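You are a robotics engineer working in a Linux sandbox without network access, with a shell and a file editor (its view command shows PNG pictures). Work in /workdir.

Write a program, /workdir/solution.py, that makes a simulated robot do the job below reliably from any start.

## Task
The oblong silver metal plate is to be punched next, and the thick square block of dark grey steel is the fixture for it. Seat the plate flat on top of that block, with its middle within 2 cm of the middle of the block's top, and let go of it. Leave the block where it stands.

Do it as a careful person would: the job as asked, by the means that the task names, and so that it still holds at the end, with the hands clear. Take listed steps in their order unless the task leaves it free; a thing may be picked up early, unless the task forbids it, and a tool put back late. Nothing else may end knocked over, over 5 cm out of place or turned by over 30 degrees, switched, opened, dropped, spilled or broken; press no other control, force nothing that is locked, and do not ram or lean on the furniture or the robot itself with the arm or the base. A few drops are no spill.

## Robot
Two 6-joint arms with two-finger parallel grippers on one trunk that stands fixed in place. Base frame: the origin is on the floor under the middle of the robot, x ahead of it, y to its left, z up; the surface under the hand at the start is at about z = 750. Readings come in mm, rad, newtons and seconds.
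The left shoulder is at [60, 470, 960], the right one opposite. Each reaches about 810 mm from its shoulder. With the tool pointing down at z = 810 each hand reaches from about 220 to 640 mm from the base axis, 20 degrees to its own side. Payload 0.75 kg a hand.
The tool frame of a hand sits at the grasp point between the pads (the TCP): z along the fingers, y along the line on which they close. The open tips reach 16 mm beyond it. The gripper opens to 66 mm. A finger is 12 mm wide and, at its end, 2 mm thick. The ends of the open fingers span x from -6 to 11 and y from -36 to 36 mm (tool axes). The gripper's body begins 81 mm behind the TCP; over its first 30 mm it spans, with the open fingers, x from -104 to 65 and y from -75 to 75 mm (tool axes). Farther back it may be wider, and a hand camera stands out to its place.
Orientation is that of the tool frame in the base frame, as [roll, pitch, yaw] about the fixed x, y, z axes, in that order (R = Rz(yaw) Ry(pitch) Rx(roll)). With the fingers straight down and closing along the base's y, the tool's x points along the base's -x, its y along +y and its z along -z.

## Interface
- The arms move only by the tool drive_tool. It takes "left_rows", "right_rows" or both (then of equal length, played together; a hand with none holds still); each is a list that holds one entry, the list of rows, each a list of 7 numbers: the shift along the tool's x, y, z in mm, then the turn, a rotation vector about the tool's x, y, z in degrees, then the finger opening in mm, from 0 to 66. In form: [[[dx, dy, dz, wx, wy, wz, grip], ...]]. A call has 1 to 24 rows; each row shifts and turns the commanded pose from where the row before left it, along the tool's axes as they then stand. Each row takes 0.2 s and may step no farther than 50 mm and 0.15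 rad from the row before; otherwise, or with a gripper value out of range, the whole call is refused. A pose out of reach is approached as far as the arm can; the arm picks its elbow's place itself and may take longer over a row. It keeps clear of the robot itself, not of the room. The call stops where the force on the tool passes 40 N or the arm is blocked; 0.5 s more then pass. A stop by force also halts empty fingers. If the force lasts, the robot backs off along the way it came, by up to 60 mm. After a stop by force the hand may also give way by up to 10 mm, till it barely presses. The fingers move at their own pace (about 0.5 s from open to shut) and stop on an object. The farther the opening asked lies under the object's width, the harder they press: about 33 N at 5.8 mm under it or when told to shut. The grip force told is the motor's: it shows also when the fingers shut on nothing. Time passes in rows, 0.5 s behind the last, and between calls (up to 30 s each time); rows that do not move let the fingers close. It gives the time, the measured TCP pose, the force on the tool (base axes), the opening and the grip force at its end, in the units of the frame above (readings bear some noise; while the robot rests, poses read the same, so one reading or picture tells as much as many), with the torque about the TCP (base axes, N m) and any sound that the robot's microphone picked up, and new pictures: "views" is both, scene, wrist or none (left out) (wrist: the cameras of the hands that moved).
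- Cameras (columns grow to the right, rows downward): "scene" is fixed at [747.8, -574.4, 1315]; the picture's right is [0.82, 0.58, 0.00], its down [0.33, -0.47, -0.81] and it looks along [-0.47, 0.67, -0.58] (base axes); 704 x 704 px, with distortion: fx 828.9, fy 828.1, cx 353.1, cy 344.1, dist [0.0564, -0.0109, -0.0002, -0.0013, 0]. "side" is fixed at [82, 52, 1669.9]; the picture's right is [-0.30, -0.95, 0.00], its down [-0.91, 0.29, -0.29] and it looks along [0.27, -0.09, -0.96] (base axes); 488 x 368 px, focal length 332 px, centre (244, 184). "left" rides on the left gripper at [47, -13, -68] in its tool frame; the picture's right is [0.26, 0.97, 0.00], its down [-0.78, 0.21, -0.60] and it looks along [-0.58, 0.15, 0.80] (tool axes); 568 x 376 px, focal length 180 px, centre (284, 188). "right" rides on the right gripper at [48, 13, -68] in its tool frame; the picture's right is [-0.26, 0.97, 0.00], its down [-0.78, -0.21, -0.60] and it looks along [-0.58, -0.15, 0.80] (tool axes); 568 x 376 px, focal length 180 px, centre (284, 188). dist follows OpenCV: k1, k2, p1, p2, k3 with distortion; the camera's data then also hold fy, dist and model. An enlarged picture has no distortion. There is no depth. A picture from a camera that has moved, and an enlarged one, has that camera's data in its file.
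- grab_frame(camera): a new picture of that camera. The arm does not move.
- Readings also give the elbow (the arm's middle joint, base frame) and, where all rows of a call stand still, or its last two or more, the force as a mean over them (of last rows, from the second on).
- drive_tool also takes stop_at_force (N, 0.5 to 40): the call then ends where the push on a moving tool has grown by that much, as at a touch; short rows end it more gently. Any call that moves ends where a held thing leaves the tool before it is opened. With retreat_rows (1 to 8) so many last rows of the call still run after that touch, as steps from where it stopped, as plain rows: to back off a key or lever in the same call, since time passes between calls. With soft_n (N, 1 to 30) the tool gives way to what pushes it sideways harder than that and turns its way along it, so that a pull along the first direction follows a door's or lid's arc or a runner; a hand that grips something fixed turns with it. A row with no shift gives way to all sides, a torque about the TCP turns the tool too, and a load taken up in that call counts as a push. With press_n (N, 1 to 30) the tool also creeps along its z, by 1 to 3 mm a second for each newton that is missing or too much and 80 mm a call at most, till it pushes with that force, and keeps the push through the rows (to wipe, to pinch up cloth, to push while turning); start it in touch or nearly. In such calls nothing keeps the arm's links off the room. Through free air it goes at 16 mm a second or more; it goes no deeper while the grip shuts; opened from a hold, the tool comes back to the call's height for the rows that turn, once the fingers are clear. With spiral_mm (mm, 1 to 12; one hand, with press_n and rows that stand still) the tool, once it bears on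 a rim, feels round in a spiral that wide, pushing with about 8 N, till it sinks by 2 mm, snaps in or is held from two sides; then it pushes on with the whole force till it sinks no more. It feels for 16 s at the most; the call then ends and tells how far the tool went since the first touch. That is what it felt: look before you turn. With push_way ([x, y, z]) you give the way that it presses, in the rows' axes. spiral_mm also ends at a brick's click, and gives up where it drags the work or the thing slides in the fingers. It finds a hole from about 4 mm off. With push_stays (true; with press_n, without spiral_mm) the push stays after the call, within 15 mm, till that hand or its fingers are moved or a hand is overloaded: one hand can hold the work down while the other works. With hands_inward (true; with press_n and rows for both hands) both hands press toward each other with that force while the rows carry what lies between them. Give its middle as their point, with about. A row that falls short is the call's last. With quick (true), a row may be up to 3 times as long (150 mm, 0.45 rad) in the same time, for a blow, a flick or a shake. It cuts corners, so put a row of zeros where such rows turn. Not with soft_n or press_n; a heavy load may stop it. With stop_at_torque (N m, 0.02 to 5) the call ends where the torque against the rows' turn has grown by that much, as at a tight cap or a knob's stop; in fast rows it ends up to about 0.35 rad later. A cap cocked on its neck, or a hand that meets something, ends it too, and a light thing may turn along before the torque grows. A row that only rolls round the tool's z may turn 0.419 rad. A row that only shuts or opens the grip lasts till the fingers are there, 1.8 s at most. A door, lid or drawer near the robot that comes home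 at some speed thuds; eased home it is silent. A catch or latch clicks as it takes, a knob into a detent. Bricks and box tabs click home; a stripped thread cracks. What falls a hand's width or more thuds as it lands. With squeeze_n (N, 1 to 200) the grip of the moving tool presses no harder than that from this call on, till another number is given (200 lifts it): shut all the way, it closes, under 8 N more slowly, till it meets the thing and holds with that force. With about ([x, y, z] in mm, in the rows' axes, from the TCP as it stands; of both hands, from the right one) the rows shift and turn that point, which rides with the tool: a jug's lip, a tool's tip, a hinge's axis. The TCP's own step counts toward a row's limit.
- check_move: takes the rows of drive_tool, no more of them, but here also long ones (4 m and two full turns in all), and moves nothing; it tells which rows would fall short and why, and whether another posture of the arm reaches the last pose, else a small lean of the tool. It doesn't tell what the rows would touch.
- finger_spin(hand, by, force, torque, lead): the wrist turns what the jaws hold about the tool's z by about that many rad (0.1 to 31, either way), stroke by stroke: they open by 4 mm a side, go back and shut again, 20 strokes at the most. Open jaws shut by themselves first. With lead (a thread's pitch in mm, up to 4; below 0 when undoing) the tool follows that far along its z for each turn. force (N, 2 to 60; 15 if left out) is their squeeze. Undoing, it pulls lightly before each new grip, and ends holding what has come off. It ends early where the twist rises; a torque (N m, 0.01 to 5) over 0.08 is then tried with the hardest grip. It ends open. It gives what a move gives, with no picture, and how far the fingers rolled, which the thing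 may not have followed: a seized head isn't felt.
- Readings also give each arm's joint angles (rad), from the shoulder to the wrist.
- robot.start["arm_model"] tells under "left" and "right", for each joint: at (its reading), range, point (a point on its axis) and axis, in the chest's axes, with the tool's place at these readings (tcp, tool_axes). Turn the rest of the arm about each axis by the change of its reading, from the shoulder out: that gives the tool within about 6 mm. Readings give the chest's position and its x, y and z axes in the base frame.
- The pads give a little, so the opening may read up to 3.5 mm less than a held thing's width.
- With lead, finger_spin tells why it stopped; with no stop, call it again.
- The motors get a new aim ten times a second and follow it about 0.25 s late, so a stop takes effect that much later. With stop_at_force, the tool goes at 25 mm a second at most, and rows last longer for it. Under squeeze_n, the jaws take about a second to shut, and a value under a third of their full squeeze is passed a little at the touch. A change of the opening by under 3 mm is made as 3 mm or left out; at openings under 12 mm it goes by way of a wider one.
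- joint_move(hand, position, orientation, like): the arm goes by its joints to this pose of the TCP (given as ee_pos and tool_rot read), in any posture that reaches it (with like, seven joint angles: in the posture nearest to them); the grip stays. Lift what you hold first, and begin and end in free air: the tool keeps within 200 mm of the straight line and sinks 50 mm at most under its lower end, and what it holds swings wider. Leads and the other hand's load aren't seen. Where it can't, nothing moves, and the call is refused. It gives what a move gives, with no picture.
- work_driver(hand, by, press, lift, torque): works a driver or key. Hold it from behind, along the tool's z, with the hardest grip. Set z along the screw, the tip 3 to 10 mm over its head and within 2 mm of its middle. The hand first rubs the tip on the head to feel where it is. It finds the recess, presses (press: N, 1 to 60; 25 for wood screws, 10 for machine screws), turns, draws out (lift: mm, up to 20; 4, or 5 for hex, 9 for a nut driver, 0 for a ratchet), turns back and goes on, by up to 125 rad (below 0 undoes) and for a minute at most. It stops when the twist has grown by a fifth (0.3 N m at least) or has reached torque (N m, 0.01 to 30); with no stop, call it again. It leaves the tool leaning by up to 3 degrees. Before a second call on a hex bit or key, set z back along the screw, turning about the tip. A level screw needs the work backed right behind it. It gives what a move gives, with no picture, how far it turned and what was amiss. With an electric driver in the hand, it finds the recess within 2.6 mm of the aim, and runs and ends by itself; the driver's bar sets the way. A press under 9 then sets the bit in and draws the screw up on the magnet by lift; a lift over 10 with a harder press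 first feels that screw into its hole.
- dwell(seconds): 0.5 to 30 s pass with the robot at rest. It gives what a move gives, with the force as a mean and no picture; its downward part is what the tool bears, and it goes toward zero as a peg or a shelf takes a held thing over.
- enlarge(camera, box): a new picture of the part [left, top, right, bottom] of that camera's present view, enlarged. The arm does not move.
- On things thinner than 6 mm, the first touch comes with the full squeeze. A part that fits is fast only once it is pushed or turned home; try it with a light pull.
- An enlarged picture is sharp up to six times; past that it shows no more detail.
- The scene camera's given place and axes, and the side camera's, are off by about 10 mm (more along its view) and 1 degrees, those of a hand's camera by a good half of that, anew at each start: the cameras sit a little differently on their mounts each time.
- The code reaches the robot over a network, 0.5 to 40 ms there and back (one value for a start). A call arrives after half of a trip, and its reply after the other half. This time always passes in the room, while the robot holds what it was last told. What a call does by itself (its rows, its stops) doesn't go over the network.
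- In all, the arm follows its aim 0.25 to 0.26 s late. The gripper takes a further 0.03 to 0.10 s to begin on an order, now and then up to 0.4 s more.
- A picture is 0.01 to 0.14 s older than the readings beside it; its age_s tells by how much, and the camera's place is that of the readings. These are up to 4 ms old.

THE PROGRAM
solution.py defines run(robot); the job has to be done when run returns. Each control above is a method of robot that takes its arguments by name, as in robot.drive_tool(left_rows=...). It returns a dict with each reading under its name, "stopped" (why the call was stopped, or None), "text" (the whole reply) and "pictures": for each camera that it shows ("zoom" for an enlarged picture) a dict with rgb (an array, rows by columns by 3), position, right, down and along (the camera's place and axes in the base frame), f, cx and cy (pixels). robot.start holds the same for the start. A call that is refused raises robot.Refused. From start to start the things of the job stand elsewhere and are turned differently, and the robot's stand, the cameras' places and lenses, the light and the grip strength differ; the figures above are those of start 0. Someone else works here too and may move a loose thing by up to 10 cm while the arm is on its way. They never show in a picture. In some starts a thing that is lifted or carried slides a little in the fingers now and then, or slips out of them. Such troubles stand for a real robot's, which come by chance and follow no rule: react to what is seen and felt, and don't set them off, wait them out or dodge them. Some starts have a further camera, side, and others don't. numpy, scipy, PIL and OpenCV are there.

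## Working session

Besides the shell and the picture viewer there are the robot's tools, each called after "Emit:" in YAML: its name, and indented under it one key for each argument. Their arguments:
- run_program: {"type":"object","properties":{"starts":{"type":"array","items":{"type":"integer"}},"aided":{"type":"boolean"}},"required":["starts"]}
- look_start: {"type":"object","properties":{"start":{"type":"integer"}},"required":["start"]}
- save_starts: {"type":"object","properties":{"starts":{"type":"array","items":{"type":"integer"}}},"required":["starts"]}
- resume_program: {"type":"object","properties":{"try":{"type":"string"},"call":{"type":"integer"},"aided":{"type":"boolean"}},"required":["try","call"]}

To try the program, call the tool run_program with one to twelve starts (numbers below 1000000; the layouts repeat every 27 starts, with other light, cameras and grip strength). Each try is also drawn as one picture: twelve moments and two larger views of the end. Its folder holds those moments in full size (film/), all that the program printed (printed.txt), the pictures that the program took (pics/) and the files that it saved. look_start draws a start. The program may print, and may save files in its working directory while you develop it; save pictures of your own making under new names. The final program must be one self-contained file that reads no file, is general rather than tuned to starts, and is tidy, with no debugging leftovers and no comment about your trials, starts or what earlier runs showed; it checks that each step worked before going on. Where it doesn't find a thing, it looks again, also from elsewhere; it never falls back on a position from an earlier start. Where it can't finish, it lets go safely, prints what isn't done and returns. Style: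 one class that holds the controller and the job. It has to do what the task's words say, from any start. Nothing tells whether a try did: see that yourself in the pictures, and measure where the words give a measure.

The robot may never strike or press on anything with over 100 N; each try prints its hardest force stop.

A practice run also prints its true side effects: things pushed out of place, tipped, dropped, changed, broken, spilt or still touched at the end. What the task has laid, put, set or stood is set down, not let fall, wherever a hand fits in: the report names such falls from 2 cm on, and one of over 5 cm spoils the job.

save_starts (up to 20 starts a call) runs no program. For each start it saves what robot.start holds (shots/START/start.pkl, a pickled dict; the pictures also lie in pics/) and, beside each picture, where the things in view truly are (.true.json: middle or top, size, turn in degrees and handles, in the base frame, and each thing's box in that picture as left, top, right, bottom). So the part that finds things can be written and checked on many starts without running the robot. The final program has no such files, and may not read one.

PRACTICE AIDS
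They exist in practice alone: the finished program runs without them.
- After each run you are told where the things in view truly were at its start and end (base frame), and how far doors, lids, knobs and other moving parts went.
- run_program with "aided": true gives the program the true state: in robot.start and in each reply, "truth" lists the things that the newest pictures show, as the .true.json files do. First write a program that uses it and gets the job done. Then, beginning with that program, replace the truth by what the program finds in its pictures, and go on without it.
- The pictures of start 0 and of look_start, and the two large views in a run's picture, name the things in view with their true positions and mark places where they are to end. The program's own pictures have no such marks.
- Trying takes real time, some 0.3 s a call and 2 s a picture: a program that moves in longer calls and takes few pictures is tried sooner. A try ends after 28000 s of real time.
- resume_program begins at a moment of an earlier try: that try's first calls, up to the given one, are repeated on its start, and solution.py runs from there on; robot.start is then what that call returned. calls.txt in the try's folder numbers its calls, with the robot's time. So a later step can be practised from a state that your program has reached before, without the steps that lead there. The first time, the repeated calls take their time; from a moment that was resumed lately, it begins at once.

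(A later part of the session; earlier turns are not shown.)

```bash
cd /workdir; wc -l dev/sol.py dev/cls.py dev/dbg.py; cat dev/sol.py
```

```text
  383 dev/sol.py
  488 dev/cls.py
   78 dev/dbg.py
  949 total
"""Seat the oblong metal plate in the pocket of the steel punching block.

Lengths are in mm. A pose is a 4 x 4 matrix in the base frame; that of the plate or the block sits at the middle
of its top. An edge model is an array whose rows hold a point, the edge's direction, its normal, and the sign of
the step in brightness along that normal (0: either).
"""
from itertools import islice
from types import SimpleNamespace

import cv2
import numpy as np
from scipy.ndimage import gaussian_filter1d
from scipy.spatial import Delaunay
from scipy.spatial.transform import Rotation

UP = np.array([0.0, 0.0, 1.0])
TABLE = 750.0
PLATE, PLATE_THICK, ENGRAVED = np.array([40.0, 41.5]), 4.5, 29.3
FINDERS = np.array([[-10.3, 10.3, 0], [10.3, 10.3, 0], [10.3, -10.3, 0]])  # the three squares engraved on the plate
RINGS = ((4.35, 1), (3.07, -1), (1.72, 1))
BLOCK, BLOCK_HIGH, POCKET, POCKET_DEEP, POCKET_BORDER = 72.0, 20.0, 42.0, 2.5, 46.4
FEWEST_EDGES = 18  # edge points that a fit needs

HANDS = ("left", "right")
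JOINTS = [0, 1, 3, 4, 5, 6]  # waist, shoulder, elbow, forearm roll, wrist pitch, wrist roll
SHOULDER, ELBOW, FOREARM, WRIST_PITCH = 1, 2, 3, 4
FRICTION = np.array([2, 15, 5, 4, 4, 4]) * 1e-3  # how far a moving joint trails its aim, rad
WRIST = (0, 0, -200)  # where the wrist's axes meet, tool frame
FINGERTIP = np.array([5.0, 0.0, 16.0])  # the corner that a leaning hand touches with, tool frame
PLATE_BODY = np.array([[x, y, z] for x in (-21.2, 21.2) for y in (-22, 22) for z in (0, -PLATE_THICK)])
FINGER_BODY = np.array([[x, y, z] for xs, ys, z in (((-7, 7), (-1.5, 3.5), 17), ((-24, 17), (-1.5, 24), -29)) for x in xs for y in ys])
GRIPPER_BODY = np.array([[x, y, z] for x in (-104, -20, 65) for y in range(-75, 76, 25) for z in (-81, -111)])
PLINTH_FRONT, PLINTH_TOP = 181.0, 825.0  # the robot's own base plate
PRESSING_ROOM = 35.0  # needed over it, since a pressing hand is aimed well below where it is
LEANS = np.radians([0, 10, 15, 20, 25, 30, 35, 40, 45])
FINE_STRAIN = 1.3  # beyond this an arm is too stretched for seating the plate
CLEAR_LEANS = np.radians([14, 34])  # outside these the hand's camera has a poor view of the block
DIP = np.radians(6)  # how far the plate's far edge hangs as it is lowered
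FLAT = 1.5  # degrees of tilt that the camera cannot tell from none
NUDGE_PLAY = {1: 2.2, 0: 5.5, -1: 4.5}  # travel that leaning fingertips need to push an edge ahead, aside or back
MOST_NUDGES = 7  # each of them may shift the block a little
FINGERS_DOWN = np.diag([-1.0, 1.0, -1.0, 1.0])
OPEN, AJAR = 66.0, 56.0
HOVER = 100.0


def frame(R, p=(0, 0, 0)):
    T = np.eye(4)
    T[:3, :3], T[:3, 3] = R, p
    return T


def turn(w):
    return Rotation.from_rotvec(w).as_matrix()


def level(x, y, z, yaw=0.0):
    return frame(turn(UP * yaw), (x, y, z))


def quarter(k):
    return level(0, 0, 0, k * np.pi / 2)


def pitched(angle):
    """The turn that dips the x axis by this angle."""
    return frame(turn([0, angle, 0]))


def apply(T, X):
    return np.asarray(X, float) @ T[:3, :3].T + T[:3, 3]


def relative(A, B):
    """Pose B as seen from A."""
    return np.linalg.inv(A) @ B


def difference(A, B):
    """The shift and the turn, in base axes, that take pose B to pose A."""
    return np.r_[A[:3, 3] - B[:3, 3], Rotation.from_matrix(A[:3, :3] @ B[:3, :3].T).as_rotvec()]


def apart(A, B):
    return np.linalg.norm(A[:2, 3] - B[:2, 3])


def yaw_of(T):
    return np.arctan2(T[1, 0], T[0, 0])


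def tilt_of(T):
    return np.degrees(np.arccos(np.clip(T[2, 2], -1, 1)))


def squared(T, like):
    """T, turned by quarters to face most nearly as the other pose does."""
    return T @ quarter(round(yaw_of(relative(T, like)) / (np.pi / 2)))


def damped_step(J, wanted, weights, costs):
    """The change of the joints that gives most of the wanted motion for the least of their own."""
    J = J * weights[:, None]
    return np.linalg.solve(J.T @ J + np.diag(costs ** 2.0), J.T @ (weights * wanted))


def spread(half, step):
    return np.arange(-round(half / step), round(half / step) + 1) * step


def project(pic, X):
    d = np.asarray(X) - pic["position"]
    depth = d @ pic["along"]
    x, y = d @ pic["right"] / np.maximum(depth, 5), d @ pic["down"] / np.maximum(depth, 5)
    if pic.get("dist") is not None:
        k1, k2, p1, p2, k3 = pic["dist"]
        r = np.minimum(x * x + y * y, 1.0)
        x, y = x * k + 2 * p1 * x * y + p2 * (r + 2 * x * x), y * k + 2 * p2 * x * y + p1 * (r + 2 * y * y)
    uv = np.stack([pic["cx"] - 0.5 + pic["f"] * x, pic["cy"] - 0.5 + pic.get("fy", pic["f"]) * y], -1)
    return np.where(depth[..., None] < 5, -1e4, uv)


def inside(pic, uv):
    return ((uv >= 1) & (uv <= np.array(pic["rgb"].shape[1::-1]) - 2)).all(-1)


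def camera_pose(pic):
    return frame(np.stack([pic["right"], pic["down"], pic["along"]], 1), pic["position"])


def resolution(pic, T):
    """Pixels per millimetre at T."""
    return pic["f"] / max((T[:3, 3] - pic["position"]) @ pic["along"], 5)


def brightness(pic):
    """The picture's grey values, stretched near white, where only the dimmest colour still holds detail."""
    if "grey" not in pic:
        rgb = pic["rgb"].astype(np.float32)
        pic["grey"] = rgb.mean(2) + 4 * np.maximum(rgb.min(2) - 230, 0)
    return pic["grey"]


def shade(pic, uv, blur):
    """The logarithm of the brightness at these pixels."""
    grey = brightness(pic)
    if blur > 0.4:
        grey = cv2.GaussianBlur(grey, (0, 0), min(blur, 12))
    return np.log(cv2.remap(grey, uv.astype(np.float32), None, cv2.INTER_LINEAR, borderMode=cv2.BORDER_REPLICATE) + 15)


def top_view(pic, T, half, step):
    """The plane z = 0 of T as the picture shows it, rows along y and columns along x, and where it is in view."""
    x, y = np.meshgrid(spread(half, step), spread(half, step))
    uv = project(pic, apply(T, np.stack([x, y, 0 * x], -1)))
    return shade(pic, uv, 0.35 * step * resolution(pic, T)), inside(pic, uv)


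def variance(view, size):
    return np.maximum(cv2.blur(view ** 2, (size, size)) - cv2.blur(view, (size, size)) ** 2, 0)


def side_steps(view, step, half, span, slack):
    """For a square round each pixel: the fall and the rise in brightness going outward over each of its sides."""
    steps, long, thick, shift = [], round(2 * span / step) | 1, 2 * round(slack / step) + 1, round(half / step)
    for axis, order, size, kernel in ((1, (1, 0), (1, long), (1, thick)), (0, (0, 1), (long, 1), (thick, 1))):
        slope = cv2.blur(cv2.Sobel(view, cv2.CV_32F, *order, scale=0.25), size)
        rising, falling = (cv2.dilate(s, np.ones(kernel, np.uint8)) for s in (slope, -slope))
        steps += [np.roll([falling, rising], -shift, axis + 1), np.roll([rising, falling], shift, axis + 1)]
    return np.maximum(steps, 0)


def rate_plate(views, step, slack):
    """How much each pixel of a top view looks like the middle of a small even square with a darker field on it."""
    sides = side_steps(views[0], step, PLATE.mean() / 2, 13, slack)
    edges = np.vstack([np.maximum(sides[:, 0], 0.5 * sides[:, 1]), side_steps(views[0], step, ENGRAVED / 2, 13, 1.5)[:, 1]])
    return (edges / (edges + 0.03)).prod(0) ** 0.25 * np.exp(-variance(views[0], 21) / 0.2 ** 2)


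def rate_block(views, step, slack):
    """How much each pixel looks like the middle of an even, darker box with a pocket, in views at its top and its foot."""
    sides = np.maximum(side_steps(views[0], step, BLOCK / 2, 30, slack), 0.7 * side_steps(views[1], step, BLOCK / 2, 30, slack))
    edge, pocket = np.maximum(0.5 * sides[:, 0], sides[:, 1]), side_steps(views[0], step, POCKET / 2, 18, slack).max(1)
    shape = (edge / (edge + 0.2)).prod(0) ** 0.25 * (0.5 + (pocket / (pocket + 0.02)).mean(0))
    return shape * (0.2 + np.exp(-variance(views[0], 41) / 0.3 ** 2))


def find_squares(pic, centre, half, heights, rate, slack, step=1.5):
    """Level poses round centre at which the picture may show the thing, the likeliest first."""
    views, seen = zip(*(top_view(pic, level(*centre, z), half, step) for z in heights))
    n, found, best = len(views[0]), [], []
    for yaw in range(0, 90, 5):
        M = cv2.getRotationMatrix2D(((n - 1) / 2,) * 2, yaw, 1)
        rating = rate([cv2.warpAffine(view, M, (n, n), borderMode=cv2.BORDER_REPLICATE) for view in views], step, slack)
        rating *= cv2.warpAffine(seen[0].astype(np.float32), M, (n, n))
        peaks = np.argwhere((rating == cv2.dilate(rating, np.ones((9, 9), np.uint8))) & (rating > 0.1))
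        for row, column in sorted(peaks, key=lambda peak: -rating[tuple(peak)])[:40]:
            spot = (np.array([column, row]) - (n - 1) / 2) * step
            found.append((rating[row, column], level(*centre, heights[0], np.radians(yaw)) @ level(*spot, 0)))
    for _, T in sorted(found, key=lambda candidate: -candidate[0]):
        if all(apart(T, other) > 16 for other in best):
            best.append(T)
            yield T


def square_edges(half, z, count, sign, span=0.85, centre=(0, 0)):
    rows = []
    for normal in np.array([[1, 0], [0, 1], [-1, 0], [0, -1]]):
        along = np.array([-normal[1], normal[0]])
        for s in np.linspace(-span, span, count):
            rows.append([*(centre + (normal + s * along) * half), z, *along, 0, *normal, 0, sign])
    return np.array(rows, float)


def find_edges(pic, T, edges, reach):
    """For each edge point: how far along its normal the picture's edge lies, and how strong it is (nan: not in view)."""
    res = resolution(pic, T)
    step = max(reach / 16, 0.35 / res)
    s = spread(reach + 3.5 * step, step)
    point, along, normal = (edges[:, None, None, i:i + 3] for i in (0, 3, 6))
    uv = project(pic, apply(T, point + s[:, None] * normal + np.linspace(-0.6, 0.6, 5)[:, None, None] * along))
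    line = shade(pic, uv.reshape(len(edges), -1, 2), 0.5 * step * res).reshape(len(edges), 5, -1).mean(1)
    line = gaussian_filter1d(line, 1.0, axis=1)
    rise = line[:, 4:] - line[:, :-4]
    rise = np.where(edges[:, 9:] == 0, abs(rise), rise * edges[:, 9:])
    before, here, after, s = rise[:, :-2], rise[:, 1:-1], rise[:, 2:], s[3:-3]
    strength = np.where((here >= before) & (here > after), np.maximum(here, 0), 0)
    offset = s + step * np.clip(0.5 * (before - after) / np.minimum(before - 2 * here + after, -1e-9), -1, 1)
    best = np.arange(len(edges)), np.argmax(np.sqrt(strength) * np.exp(-0.7 * (s / reach) ** 2), 1)
    return offset[best], np.where(inside(pic, uv).all((1, 2)), strength[best], np.nan)


def solve_pose(pic, T, edges, offset, strength, scale, prior):
    """Move T till the edges lie at these offsets. Also gives 1 for each edge that fits, 0 or nan for the others."""
    points, res = edges[:, :3] + offset[:, None] * edges[:, 6:9], resolution(pic, T)
    target = project(pic, apply(T, points))
    along = project(pic, apply(T, points + 0.1 * edges[:, 3:6])) - target
    normal = along[:, ::-1] * [1, -1] / (np.linalg.norm(along, axis=1, keepdims=True) + 1e-9)

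    def misses(x):
        M = T @ frame(turn(x[:3] / 30), x[3:])
        miss = ((project(pic, apply(M, edges[:, :3])) - target) * normal).sum(1) / max(scale * res, 0.5)
        return M, np.r_[miss, 10 * np.cross(M[:3, 2], prior[:3, 2]), 0.05 * (M[:3, 3] - prior[:3, 3])]

    x, n = np.zeros(6), len(edges)
    M, miss = misses(x)
    J = np.stack([misses(d)[1] - miss for d in np.eye(6) * 0.01], 1) / 0.01
    for soft in (5, 2.5, 1.5, 1, 1):
        weight = np.r_[np.clip(np.nan_to_num(strength) / 0.04, 0, 1) / (1 + (miss[:n] / soft) ** 2) ** 1.5, np.ones(6)]
        x -= np.linalg.solve(J.T @ (J * weight[:, None]) + 1e-3 * np.eye(6), J.T @ (weight * miss))
        M, miss = misses(x)
    return M, np.where(np.isnan(strength), np.nan, (abs(miss[:n]) < 2) & (strength > 0.012))


def fit_edges(pic, T, edges, reaches, prior):
    fits = np.zeros(len(edges))
    for reach in reaches if len(edges) >= FEWEST_EDGES else ():
        T, fits = solve_pose(pic, T, edges, *find_edges(pic, T, edges, reach), 0.2 * reach, prior)
    return T, fits


def fit_finders(pic, T, wide, step=0.3):
    """The plate's pose within wide of T, from its three engraved squares, or None."""
    d = np.maximum.outer(abs(spread(5, step)), abs(spread(5, step)))
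    finder = cv2.GaussianBlur(-sum(sign * (d < half) for half, sign in RINGS).astype(np.float32), (0, 0), 0.8)
    view, seen = top_view(pic, T, wide + 18, step)
    match = cv2.matchTemplate(view, finder, cv2.TM_CCOEFF_NORMED) * seen[len(d) // 2:-(len(d) // 2), len(d) // 2:-(len(d) // 2)]
    match = np.pad(match, 50)
    near = cv2.dilate(match, np.ones((17, 17), np.uint8))
    corners = [np.round(apply(quarter(k), FINDERS)[:, 1::-1] / step).astype(int) for k in range(4)]
    total = np.array([np.prod([np.roll(np.maximum(near, 0), -c, (0, 1)) for c in three], 0) for three in corners])
    k, *middle = np.unravel_index(total.argmax(), total.shape)
    if total.max() < 0.25 ** 3:
        return None
    spots = []
    for row, column in middle + corners[k]:
        peak = cv2.minMaxLoc(match[row - 8:row + 9, column - 8:column + 9])[3]
        spots.append([*(np.array([column - 8, row - 8]) + peak - (len(match) - 1) / 2) * step, 0])
    across = np.subtract(spots[1], spots[0]) + turn(UP * -np.pi / 2) @ np.subtract(spots[1], spots[2])
    guess = level(*np.mean(spots[::2], 0), np.arctan2(across[1], across[0]))
    marks = np.vstack([square_edges(half, 0, 3, sign, 0.55, c[:2]) for c in FINDERS for half, sign in RINGS])
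    shifts = np.repeat(apply(np.linalg.inv(guess), spots) - FINDERS, len(marks) // 3, 0)
    prior = T @ guess
    T = solve_pose(pic, prior, marks, (shifts * marks[:, 6:9]).sum(1), np.ones(len(marks)), 0.4, prior)[0]
    for reach in (0.9, 0.7, 0.5, 0.4):
        offset, strength = find_edges(pic, T, marks, reach)
        bloom = marks[:, 9] * np.repeat((marks[:, 9] * offset).reshape(3, -1).mean(1), len(marks) // 3)  # glare thins dark lines
        T, fits = solve_pose(pic, T, marks, offset - bloom, strength, 0.2 * reach, prior)
    return T if np.nansum(fits) > 0.88 * len(marks) and tilt_of(T) < 50 else None


def fit_plate(pic, T, wide):
    """The plate's pose within wide of T or of a place somewhat nearer to the camera or farther from it, or None."""
    poses = (fit_finders(pic, level(*nearer * (pic["position"] - T[:3, 3])) @ T, wide) for nearer in (0, 0.15, -0.17))
    return next((pose for pose in poses if pose is not None), None)


def block_edges(pic, T, screens):
    """The block's outer edges and those of its pocket, as far as the camera sees them past these convex bodies."""
    eye, half = apply(np.linalg.inv(T), pic["position"]), BLOCK / 2
    foot = square_edges(half, -BLOCK_HIGH, 10, 0, 0.93)
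    outer = [square_edges(half - 0.15, -0.15, 14, 0, 0.93), foot[foot[:, 6:9] @ eye > half + 0.15 * eye[2]]]
    for corner in np.array([[1, 1, 0], [1, -1, 0], [-1, 1, 0], [-1, -1, 0]]) * half:
        if (np.sign(corner) * eye > half + 0.15 * eye[2]).any():
            across = np.cross(UP, corner - eye)
            outer.append([[*(corner - z * UP), *UP, *across / np.linalg.norm(across), 0] for z in np.linspace(3, 17, 4)])
    lip, floor = square_edges(POCKET / 2, 0, 9, 0), square_edges(POCKET / 2, -POCKET_DEEP, 9, -1)
    facing = POCKET / 2 - lip[:, 6:9] @ eye > 0.35 * eye[2]
    lip[facing, 9] = 1
    groups = [np.vstack(outer), np.vstack([square_edges(POCKET_BORDER / 2, 0, 9, 1), lip, floor[facing]])]
    for corners in screens:
        outline = Delaunay(project(pic, corners))
        groups = [edges[outline.find_simplex(project(pic, apply(T, edges[:, :3]))) < 0] for edges in groups]
    return groups


def search_edges(pic, T, edges, wide, deep, step=2.0):
    """The few poses within wide of T at which most of the edges lie on steps in brightness."""
    sigma = max(0.55 * step * resolution(pic, T), 0.6)
    grey = cv2.GaussianBlur(np.log(brightness(pic) + 15), (0, 0), sigma)
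    slope = np.dstack([cv2.Sobel(grey, cv2.CV_32F, *order, scale=0.3 * sigma) for order in ((1, 0), (0, 1))])
    along = project(pic, apply(T, edges[:, :3] + 0.1 * edges[:, 3:6])) - project(pic, apply(T, edges[:, :3]))
    along /= np.linalg.norm(along, axis=1, keepdims=True) + 1e-9
    distance = np.linalg.norm(T[:3, 3] - pic["position"])
    ray = (T[:3, 3] - pic["position"]) / distance
    side = np.cross(ray, pic["down"]) / np.linalg.norm(np.cross(ray, pic["down"]))
    shifts = np.stack(np.meshgrid(spread(wide, step), spread(wide, step), spread(wide + 4, step * distance / 45)), -1)
    shifts = shifts.reshape(-1, 3) @ np.array([side, np.cross(ray, side), ray])
    shifts = shifts[abs(shifts[:, 2]) <= deep]
    found, best = [], []
    for yaw in spread(0.12, step / 35):
        M = T @ level(0, 0, 0, yaw)
        g = cv2.remap(slope, project(pic, apply(M, edges[:, :3]) + shifts[:, None]).astype(np.float32), None, cv2.INTER_LINEAR)
        rise = abs(g[..., 0] * along[:, 1] - g[..., 1] * along[:, 0]) - abs((g * along).sum(2))
        score = (np.maximum(rise, 0) / (abs(rise) + 0.25)).mean(1)
        found += [(score[i], level(*shifts[i]) @ M) for i in np.argsort(-score)[:100]]
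    for _, M in sorted(found, key=lambda candidate: -candidate[0]):
        spots = project(pic, apply(M, edges[::7, :3]))
        if len(best) < 4 and all(abs(spots - other).max() > 5 * sigma for _, other in best):
            best.append((M, spots))
    return [M for M, _ in best]


def fit_block(pic, T, wide, deep, screens):
    """The block's pose within wide of T and within deep of its height, or None."""
    outer, pocket = block_edges(pic, T, screens)
    if len(outer) < FEWEST_EDGES:
        return None
    best, most = None, -np.inf
    for guess in [T, *search_edges(pic, T, np.vstack([outer, pocket[pocket[:, 2] == 0][::2]]), wide, deep)]:
        M = fit_edges(pic, guess, block_edges(pic, guess, screens)[0], (4, 2.8, 1.8, 1.2), guess)[0]
        outer, pocket = block_edges(pic, M, screens)
        M, fits = fit_edges(pic, M, np.vstack([outer, pocket]), (0.9, 0.7), guess)
        weights = np.r_[np.ones(len(outer)), np.full(len(pocket), 0.4)]  # glare can wash the pocket's edges out
        good, bad = weights @ (fits == 1), weights @ (fits == 0)
        sound = np.nansum(fits[:len(outer)]) > max(0.55 * len(outer), FEWEST_EDGES) and good > 2.1 * bad
        score = good - 1.5 * bad - 2 * tilt_of(relative(T, M))
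        if sound and score > most and tilt_of(M) < 12 and abs(M[2, 3] - T[2, 3]) < deep + 2:
            best, most = M, score
    return best


def find_fingers(shots):
    """How far from their drawn place the open fingertips lie in these (picture, tool pose) pairs, and how clearly."""
    points, outward = [], []
    for side in (1, -1):
        near, far = np.array([5, side * OPEN / 2, 16]), np.array([-5, side * OPEN / 2, 16])
        for start, run, out in ((near, far - near, (0, -side, 0)), (far, (-6.7, 1.8 * side, -18), (0, -side, 0)),
                                (near + (0, 2 * side, 0), (3.8, 7.7 * side, -18), (1, 0, 0.3))):
            points += [start + s * np.array(run) for s in np.linspace(0.08, 0.92, 8)]
            outward += [out] * 8
    points, outward, shift = np.array(points), 0.5 * np.array(outward), np.array([4.0, 0, 0])
    for half, step in ((15, 1.0), (1.2, 0.2)):
        tries = shift + np.stack(np.meshgrid(*[spread(half, step)] * 3), -1).reshape(-1, 3)
        score = np.zeros(len(tries))
        for pic, tool in shots:
            finger, behind = (shade(pic, project(pic, apply(tool, tries[:, None] + X)), 0.3 * resolution(pic, tool))
                              for X in (points - outward, points + outward))
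            step = behind - finger
            score += (np.where(step > 0, step, -0.5 * step) / (abs(step) + 0.3)).mean(1) / len(shots)
        shift = tries[score.argmax()]
    return shift, score.max()
```

```bash
cd /workdir; sed -n 1,420p dev/cls.py
```

```text
class PlateSeater:
    """Finds the plate and the block, lowers the plate into the block's pocket and works it home."""

    def __init__(self, robot):
        self.robot, self.now = robot, robot.start
        self.pictures = dict(robot.start["pictures"])
        self.known = {"plate": None, "block": None}
        self.held = None  # the plate's pose in the tool frame while it is gripped
        self.nudges = 0
        self.blind = []  # tool poses from which a thing was looked for in vain
        self.arms = {}
        chest = frame(np.array(self.now["chest axes"]).T, self.now["chest position"])
        for hand in HANDS:
            model = self.now["arm_model"][hand]
            at, axes = np.array(model["at"])[JOINTS], np.array(model["axis"])[JOINTS] @ chest[:3, :3].T
            self.arm = self.arms[hand] = SimpleNamespace(
                name=hand, at=at, aim=at, free=4.5, grip=OPEN, tip=FINGERTIP, limits=np.array(model["range"])[JOINTS],
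                points=apply(chest, model["point"])[JOINTS], axes=axes / np.linalg.norm(axes, axis=1, keepdims=True),
                tool=chest @ frame(Rotation.from_matrix(np.array(model["tool_axes"]).T).as_matrix(), model["tcp"]))
            self.arm.mount = relative(self.pose(), camera_pose(self.pictures[hand]))
            self.arm.shots = [(self.pictures[hand], self.pose())]

    # The working arm's geometry

    def reading(self, name):
        return self.now[f"{self.arm.name}_{name}"]

    def pose(self):
        return frame(Rotation.from_euler("xyz", self.reading("tool_rot")).as_matrix(), self.reading("ee_pos"))

    def forward(self, q, point=(0, 0, 0)):
        """The tool's pose at these joint angles, and the Jacobian of one of its points."""
        arm, T, axes, points = self.arm, np.eye(4), [], []
        for axis, pivot, R in zip(arm.axes, arm.points, turn(arm.axes * (q - arm.at)[:, None])):
            axes.append(T[:3, :3] @ axis)
            points.append(apply(T, pivot))
            T = T @ frame(R, pivot - R @ pivot)
        T = T @ arm.tool
        return T, np.hstack([np.cross(axes, apply(T, point) - points), axes]).T

    def joints(self):
        """The joint angles that agree best with both their own readings and the tool's."""
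        read, weights = np.array(self.reading("joint angles"))[JOINTS], np.array([1, 1, 1, 200, 200, 200])
        T, J = self.forward(read)
        return read + damped_step(J, difference(self.pose(), T), weights, np.full(6, 200))

    def push(self):
        """The downward force that the shoulder works with, against its own friction and whatever the hand bears on."""
        way = self.forward(self.joints(), WRIST)[1][:3, SHOULDER]
        return way @ self.reading("ft_force") / way[2]

    def posture(self, T):
        """The joint angles for this tool pose, with the elbow up and the wrist bent down, or None."""
        arm = self.arm
        to, start = T[:2, 3] - arm.points[0, :2], arm.tool[:2, 3] - arm.points[0, :2]
        q = np.array([arm.at[0] + arm.axes[0, 2] * np.angle(complex(*to) / complex(*start)), 0.6, 1.3, 0, 1, 0])
        F, J = self.forward(q)
        q[-1] = yaw_of(relative(F, T)) * (J[3:, -1] @ F[:3, 2])
        for _ in range(25):
            F, J = self.forward(q)
            step = np.linalg.lstsq(J, difference(T, F), rcond=None)[0]
            if abs(step).max() < 1e-5:
                free = ((q > arm.limits[:, 0] + 0.06) & (q < arm.limits[:, 1] - 0.06)).all()
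                return q if free and q[WRIST_PITCH] > 0.15 and abs(q[FOREARM]) < 1.6 else None
            q = q + step * min(1, 0.3 / abs(step).max())
        return None

    def reach(self, T, lean, back=0):
        """The tool pose that puts the fingertips at T, or so far back from it, leaning along its x."""
        return T @ pitched(-lean) @ FINGERS_DOWN @ level(*(-self.arm.tip - back * UP))

    def strain(self, T):
        """How awkward this tool pose is for the arm; infinite where it is out of reach or too near the plinth."""
        q, body = self.posture(T), apply(T, GRIPPER_BODY)
        room = body[body[:, 0] < PLINTH_FRONT + 15, 2].min(initial=np.inf) - PLINTH_TOP
        if q is None or room < 15:
            return np.inf
        lean = np.radians(tilt_of(T @ FINGERS_DOWN))
        bend = lean + 4 * abs(lean - np.clip(lean, *CLEAR_LEANS)) + 0.2 * abs(q[FOREARM]) + 0.05 * abs(q[-1])
        stretch = 1.2 * max(1.3 - q[ELBOW], 0) + 4 * max(0.9 - q[ELBOW], 0) + 3 * max(0.35 - q[WRIST_PITCH], 0)
        return bend + stretch + 0.025 * max(PRESSING_ROOM - room, 0)

    def cost(self, T):
        """The strain of this tool pose, and more where the camera has failed again and again, as it does in glare."""
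        misses = sum(apart(T, P) < 60 and np.linalg.norm(difference(T, P)[3:]) < 0.3 for P in self.blind)
        return self.strain(T) + 0.7 * max(misses - 1, 0)

    def stances(self, T, back=0, dip=0.0):
        """The cost of reaching for T with each lean from each of its four sides."""
        return {(lean, k): self.cost(self.reach(T @ quarter(k), lean - dip, back)) for lean in LEANS for k in range(4)}

    def stance(self, T, back=0):
        """The easiest lean for reaching for T, and the quarter turn to go with it."""
        stances = self.stances(T, back)
        if min(stances.values()) == np.inf:
            raise RuntimeError("a thing lies out of reach")
        return min(stances, key=stances.get)

    def distance(self, hand, T):
        return np.linalg.norm(T[:2, 3] - self.arms[hand].points[SHOULDER, :2])

    # Moving

    def send(self, aims):
        """Command the joints to these aims in turn, in rows of the size that the robot takes."""
        arm, steps = self.arm, []
        for start, aim in zip([arm.aim, *aims], aims):
            shift, swing = np.linalg.norm((self.forward(start)[1] @ (aim - start)).reshape(2, 3), axis=1)
            count = int(max(shift / 36, swing / 0.11, abs(aim - start).max() / 0.12)) + 1
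            steps += list(np.linspace(start, aim, count + 1)[1:])
        for i in range(0, len(steps), 24):
            poses = [self.forward(q)[0] for q in [arm.aim, *steps[i:i + 24]]]
            rows = [[*D[:3, 3].tolist(), *Rotation.from_matrix(D[:3, :3]).as_rotvec(degrees=True).tolist(), arm.grip]
                    for D in map(relative, poses, poses[1:])]
            self.now = self.robot.drive_tool(**{f"{arm.name}_rows": [rows]})
            arm.aim = self.joints() if self.now["stopped"] else steps[i:i + 24][-1]
            if self.held is not None:
                self.known["plate"] = self.pose() @ self.held
            if self.now["stopped"]:
                raise RuntimeError(f"the arm was stopped: {self.now['stopped']}")

    def move(self, T):
        """Take the tool straight to T, each joint's aim ahead of it by what its friction takes."""
        start, goal = self.joints(), self.posture(T)
        if goal is None:
            raise RuntimeError("a pose is out of reach")
        line = np.linspace(self.pose()[:3, 3], T[:3, 3], int(np.linalg.norm(difference(T, self.pose())[:3]) / 25) + 3)
        last, ahead, aims = start, self.arm.aim - start, []
        for q, place in zip(np.linspace(start, goal, len(line))[1:], line[1:]):
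            for _ in range(3):
                F, J = self.forward(q)
                q[:3] += np.linalg.solve(J[:3, :3], place - F[:3, 3])
            wanted = np.where(abs(q - last) > 4e-4, np.sign(q - last) * FRICTION, ahead)
            aims += [last + wanted] * int(abs(wanted - ahead).max() > 0.012) + [q + wanted]
            last, ahead = q, wanted
        self.send(aims + aims[-1:])
        self.arm.aim, self.arm.free = self.joints() + ahead, np.clip(self.push(), 4.5, 8)
        if np.linalg.norm(difference(T, self.pose())[:3]) > 25:
            raise RuntimeError("the hand fell short of its place")

    def creep(self, T, point, tolerance, newtons=4, steps=14):
        """Lead a point of the tool to its place in T by small steps, never upward, and pressing down only so hard.

        The tolerances hold along the hand's heading, across it and downward. True if the hand bears on something.
        """
        axes, arm = turn(UP * yaw_of(T @ FINGERS_DOWN)), self.arm
        for _ in range(steps):
            error, spare = difference(T @ level(*point), self.pose() @ level(*point)), arm.free + newtons - self.push()
            error[2] = min(error[2], 0) if spare > 0 else 0
            if (abs(error[:3] @ axes) < tolerance).all() and abs(error[5]) < 0.009:
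                break
            wanted = np.r_[axes @ np.clip(0.6 * error[:3] @ axes, -2, 2), 0.6 * error[3:]]
            wanted[2] = max(wanted[2], -0.5 - 0.3 * max(spare, 0))
            J, weights = self.forward(self.joints(), point)[1], np.array([1, 1, 1, 25, 25, 60])
            step = damped_step(J, wanted, weights, np.array([30, 30, 30, 8, 8, 8]))
            if step[SHOULDER] < 0:  # turning the shoulder back would first have to undo its large friction
                step = damped_step(J, wanted, weights, np.array([30, 1e5, 30, 8, 8, 8]))
            self.send([arm.aim + step])
        return self.push() > arm.free + newtons / 2

    def lift(self, height):
        """Raise the hand by the shoulder alone, so that it scrapes along nothing."""
        shoulder, goal = np.eye(6)[SHOULDER], self.pose()[2, 3] + height
        aim = self.joints() - FRICTION * shoulder
        for _ in range(4):
            aim = aim + shoulder * (goal - self.pose()[2, 3]) / self.forward(self.joints())[1][2, SHOULDER]
            self.send([aim])
            if self.pose()[2, 3] > goal - 3 - 0.15 * height:
                return
        raise RuntimeError("the hand did not come up")

        if opening != self.arm.grip:
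            self.arm.grip, self.held = float(opening), None
            self.send([self.arm.aim] * 2)

    def let_go(self):
        self.set_grip(np.round(self.reading("opening")) + 8)
        self.lift(25)

    def holding(self):
        return self.held is not None and self.reading("opening") > 2.5

    def park(self, hand):
        """Take a hand up and out to its own side."""
        self.arm = self.arms[hand]
        side = self.arm.points[SHOULDER, 1]
        if self.pose()[2, 3] < TABLE + 140:
            self.lift(TABLE + 160 - self.pose()[2, 3])
        if self.pose()[1, 3] / side < 0.9:
            self.move(self.reach(level(390, side, TABLE + 235), 0))

    def work_with(self, hand):
        self.park(HANDS[hand == "left"])
        self.arm = self.arms[hand]

    # Seeing

    def grab(self, camera):
        pic = self.robot.grab_frame(camera=camera)["pictures"][camera]
        if camera in HANDS and self.arm.grip == OPEN:
            self.arm.shots.append((pic, self.tool_in(pic)))
        return pic

    def tool_in(self, pic):
        """Where the tool was when its camera took this picture."""
        return camera_pose(pic) @ np.linalg.inv(self.arm.mount)

    def zoom(self, camera, T, radius):
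        """An enlarged picture of the disc of this radius round T."""
        view = self.pictures[camera]
        if camera in HANDS:
            view = dict(view, **dict(zip(("right", "down", "along", "position"), (self.pose() @ self.arm.mount)[:3].T)))
        size = np.array(view["rgb"].shape[1::-1])
        rim = project(view, [apply(T @ quarter(k / 2), (radius, 0, 0)) for k in range(8)])
        half = np.clip((np.ptp(rim, axis=0) / size).max(), 1 / 6, 1) * size / 2
        middle = np.clip((rim.min(0) + rim.max(0)) / 2, half, size - half)
        box = [int(round(edge)) for edge in (*(middle - half), *(middle + half))]
        return self.robot.enlarge(camera=camera, box=box)["pictures"]["zoom"]

    def measure(self, camera, thing, guess, wide):
        """Note the pose of the thing within wide of the guess, and of the plate if that is near. Gives what was seen."""
        pic, seen, screens = self.zoom(camera, guess, wide + (28 if thing == "plate" else 52)), {}, []
        plate = guess if thing == "plate" else self.known["plate"]
        if plate is not None and apart(plate, guess) < 70:
            seen["plate"] = fit_plate(pic, plate, wide + 8)
            screens.append(apply(plate if seen["plate"] is None else seen["plate"], PLATE_BODY))
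        if camera in HANDS:
            finger = FINGER_BODY + (0, self.reading("opening") / 2, 0)
            screens += [apply(self.tool_in(pic), finger * (1, side, 1) + self.arm.tip - FINGERTIP) for side in (1, -1)]
        if thing == "block":
            seen["block"] = fit_block(pic, guess, wide, 7 if self.held is not None else wide + 4, screens)
        seen = {name: T for name, T in seen.items() if T is not None}
        self.known.update(seen)
        if self.held is not None and camera in HANDS and "plate" in seen:
            self.held = relative(self.tool_in(pic), seen["plate"])
        return seen

    def lose_sight(self, thing):
        self.blind.append(self.pose())
        raise RuntimeError(f"the {thing} is not seen where it was")

    def look(self, thing, wide, *also):
        """Measure the thing again with the hand's camera, where it was last seen."""
        seen = self.measure(self.arm.name, thing, self.known[thing], wide)
        for name in (thing, *also):
            if name not in seen:
                self.lose_sight(name)

    def search(self, camera, thing, centre, half):
        """Try the likeliest spots round centre in a new picture. True if the thing is at one of them."""
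        heights, rate = ([TABLE + 5], rate_plate) if thing == "plate" else ([TABLE + BLOCK_HIGH, TABLE], rate_block)
        spots = find_squares(self.grab(camera), centre, half, heights, rate, 4.5 if camera in HANDS else 1.5)
        near = (T for T in spots if T[0, 3] > PLINTH_FRONT - 20 and min(self.distance(hand, T) for hand in HANDS) < 760)
        return any(thing in self.measure(camera, thing, T, 14) for T in islice(near, 6))

    def lookouts(self):
        """The fixed cameras, the same with the arms aside, and last each hand's camera from place to place."""
        fixed = [(camera, (450, 0), 620) for camera in ("scene", "side") if camera in self.pictures]
        yield from fixed
        for hand in HANDS:
            self.park(hand)
        yield from fixed
        for hand, side in zip(HANDS, (1, -1)):
            self.work_with(hand)
            for x, y in ((330, 300), (330, 30), (520, 80), (520, 350)):
                self.move(self.reach(level(x, y * side, TABLE + 10), np.radians(25), 170))
                yield hand, (x, y * side), 220

    def locate(self, thing):
        if not any(self.search(camera, thing, centre, half) for camera, centre, half in self.lookouts()):
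            raise RuntimeError(f"the {thing} is nowhere to be seen")

    def inspect(self, thing):
        """Bring the hand's camera over the thing and measure it; forget its place if it is not about there."""
        T = self.known[thing]
        T = level(*T[:2, 3], TABLE + (BLOCK_HIGH if apart(T, self.known["block"]) < 45 else 5), yaw_of(T))
        self.known[thing] = None
        lean, k = self.stance(T, HOVER)
        self.move(self.reach(T @ quarter(k), lean, HOVER))
        if not (self.search(self.arm.name, thing, T[:2, 3], 180) or thing in self.measure(self.arm.name, thing, T, 18)):
            self.lose_sight(thing)

    # The job

    def grips(self, hand):
        """The cost of each lean and side with which this hand could take the plate and seat it, or pass it on."""
        self.arm, plate, block = self.arms[hand], self.known["plate"], self.known["block"]
        seats, hovers, costs = self.stances(block, dip=DIP), self.stances(plate, HOVER), {}
        for (lean, k), take in self.stances(plate).items():
            seat = min(seats[lean, side] for side in range(4))
            tips = apply(relative(block, plate @ quarter(k)), [[x, y, 0] for x in (-18, 8) for y in (-38, 38)])
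            blocked = ((abs(tips[:, :2]) < BLOCK / 2 + 3).all(1) & (tips[:, 2] < -6)).any()
            lengthwise = k % 2 == 0
            costs[lean, k] = max(take, hovers[lean, k]) + (seat if seat < FINE_STRAIN else 2.5) + 3 * lengthwise + 6 * blocked
        return costs

    def pushes(self, hand):
        """The cost of each lean and side from which this hand could nudge the plate home.

        Its length is a close fit, so a raised end goes in only if it is pushed ahead, borne down by the leaning fingers.
        """
        self.arm, plate, block = self.arms[hand], self.known["plate"], self.known["block"]
        rise = np.degrees(relative(block, plate)[2, 1])
        sides = range(4) if abs(rise) < FLAT else [3 if rise > 0 else 1]
        return {(lean, k): cost + 3 * (k not in sides) for (lean, k), cost in self.stances(squared(block, plate)).items()}

    def survey(self):
        """Find both things, choose the hand, and let its camera measure them and its own fingertips."""
        for thing in self.known:
            if self.known[thing] is None:
                self.locate(thing)
        plate, block = self.known["plate"], self.known["block"]
        costs = self.pushes if self.over_pocket() else self.grips
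        self.work_with(min(HANDS, key=lambda hand: min(costs(hand).values())))
        for thing in ("plate", "block") if apart(plate, block) < 100 else ("block", "plate"):
            if thing == "plate" or self.distance(self.arm.name, block) < 700:
                self.inspect(thing)
        self.arm.tip = FINGERTIP + find_fingers(self.arm.shots[-4:])[0]

    def on_block(self):
        """The plate's pose on the block, turned by quarters to its nearest fit."""
        return squared(relative(self.known["block"], self.known["plate"]), np.eye(4))

    def over_pocket(self):
        T = self.on_block()
        return abs(T[:2, 3]).max() < 7 and abs(T[2, 3]) < 10 and abs(yaw_of(T)) < np.radians(6)

    def seated(self):
        T = self.on_block()
        return abs(T[:2, 3]).max() < 3 and T[2, 3] < PLATE_THICK - 0.35 * POCKET_DEEP and tilt_of(T) < FLAT

    def pick(self):
        """Grip the plate, across its width if that can be done, with a lean that also suits the block."""
        costs = self.grips(self.arm.name)
        lean, k = min(costs, key=costs.get)
        if costs[lean, k] == np.inf:
            raise RuntimeError("this hand cannot take the plate")

        def grasp(height, back=0):
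            return self.reach(self.known["plate"] @ quarter(k) @ level(-4, 0, height), lean, back)

        self.set_grip(AJAR)
        for height, back, wide in ((0, HOVER, 35), (0, 45, 15), (10, 0, 10)):
            self.move(grasp(height, back))
            self.look("plate", wide)
        self.creep(grasp(1), self.arm.tip, (2, 1.5, 2))
        self.creep(grasp(-PLATE_THICK - 4), self.arm.tip, (3, 3, 1), steps=12)
        self.set_grip(0)
        if abs(self.reading("opening") - PLATE[1 - k % 2]) > 3.5:
            self.set_grip(AJAR)
            raise RuntimeError("the fingers did not close on the plate")
        self.held = relative(self.pose(), self.known["plate"])
        self.lift(38)
        self.look("plate", 10)
        if not self.holding():
            raise RuntimeError("the plate did not come up")

    def far_edge(self):
        """The middle of the held plate's far lower edge in the tool frame, with x pointing ahead."""
        return squared(self.held, FINGERS_DOWN) @ level(PLATE[1] / 2, 0, -PLATE_THICK)

    def offer(self, T, short, height):
        """The tool pose that holds the plate's far edge, dipped, so far short of the pocket wall of a block at T."""
        return T @ level(POCKET / 2 - short, 0, height) @ pitched(DIP) @ np.linalg.inv(self.far_edge())

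    def easiest_side(self, T):
        return min((T @ quarter(k) for k in range(4)), key=lambda side: self.cost(self.offer(side, 0, 0)))

    def carry(self):
        """Bring the plate low over the block, wherever that stands by then. False if this grip cannot get it there."""
        for _ in range(3):
            block = self.known["block"] = self.easiest_side(self.known["block"])
            if self.strain(self.offer(block, 0, 0)) > FINE_STRAIN + 0.3:
                return False
            self.move(self.offer(block, 10, 27))
            if "block" in self.measure(self.arm.name, "block", block, 16):
                return True
            if not any(self.search(camera, "block", block[:2, 3], 180) for camera in (self.arm.name, "scene")):
                break
        return self.lose_sight("block")

    def lower(self):
        """Put the plate's far edge on the pocket's floor, close to the wall, and let the rest of it down."""
        self.move(self.offer(self.known["block"], 6, 10))
        for short, height, tolerance in ((3.5, 4, (1.2, 0.5, 1.5)), (3, 2.5, (1.2, 0.5, 1.5)), (2, -POCKET_DEEP - 4, (1.5, 0.8, 1))):
            self.measure(self.arm.name, "block", self.known["block"], 8)
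            bears = self.creep(self.offer(self.known["block"], short, height), self.far_edge()[:3, 3], tolerance)
        self.measure(self.arm.name, "block", self.known["block"], 8)
        if not (self.holding() and self.over_pocket() and (bears or self.on_block()[2, 3] < PLATE_THICK + 2)):
            raise RuntimeError("the plate did not come down over the pocket")
        self.let_go()

    def nudge(self, lean):
        """Set the shut fingertips on the block beside the plate's raised edge, and push that toward the low side."""
        block, plate, newtons = self.known["block"], self.on_block(), 4 + self.nudges
        slope = plate[:2, 2] if tilt_of(plate) > FLAT else -plate[:2, 3]
        way = np.sign(slope) * ((0, 1) if abs(slope[1]) > 0.6 * abs(slope[0]) else (1, 0))
        spot = block @ level(*(plate[:2, 3] - way * (PLATE[1] / 2 + 5)), plate[2, 3])
        slide = block[:3, :3] @ [*way * (NUDGE_PLAY[way[0]] + 0.5 * self.nudges - plate[:2, 3] @ way), -5]
        self.nudges += 1
        self.set_grip(0)
        self.move(self.reach(spot @ level(0, 0, 9), lean))
        if self.creep(self.reach(spot @ level(0, 0, -10), lean), self.arm.tip, (1.5, 1.5, 1), newtons, 24):
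            self.creep(level(*slide) @ self.pose(), self.arm.tip, (1, 1, 1), newtons, 20)
        self.lift(15)

    def work_home(self):
        """Nudge the plate till it is seen to lie on the pocket's floor. False if that takes another side or hand."""
        hand = self.arm.name
        costs = self.pushes(hand)
        lean, k = min(costs, key=costs.get)
        if costs[lean, k] == np.inf:
            raise RuntimeError("this hand cannot reach the block")
        self.known["block"] = squared(self.known["block"], self.known["plate"] @ quarter(k))
        while True:
            self.set_grip(OPEN)
            self.move(self.reach(self.known["block"] @ level(0, 0, 10), lean, 35))
```

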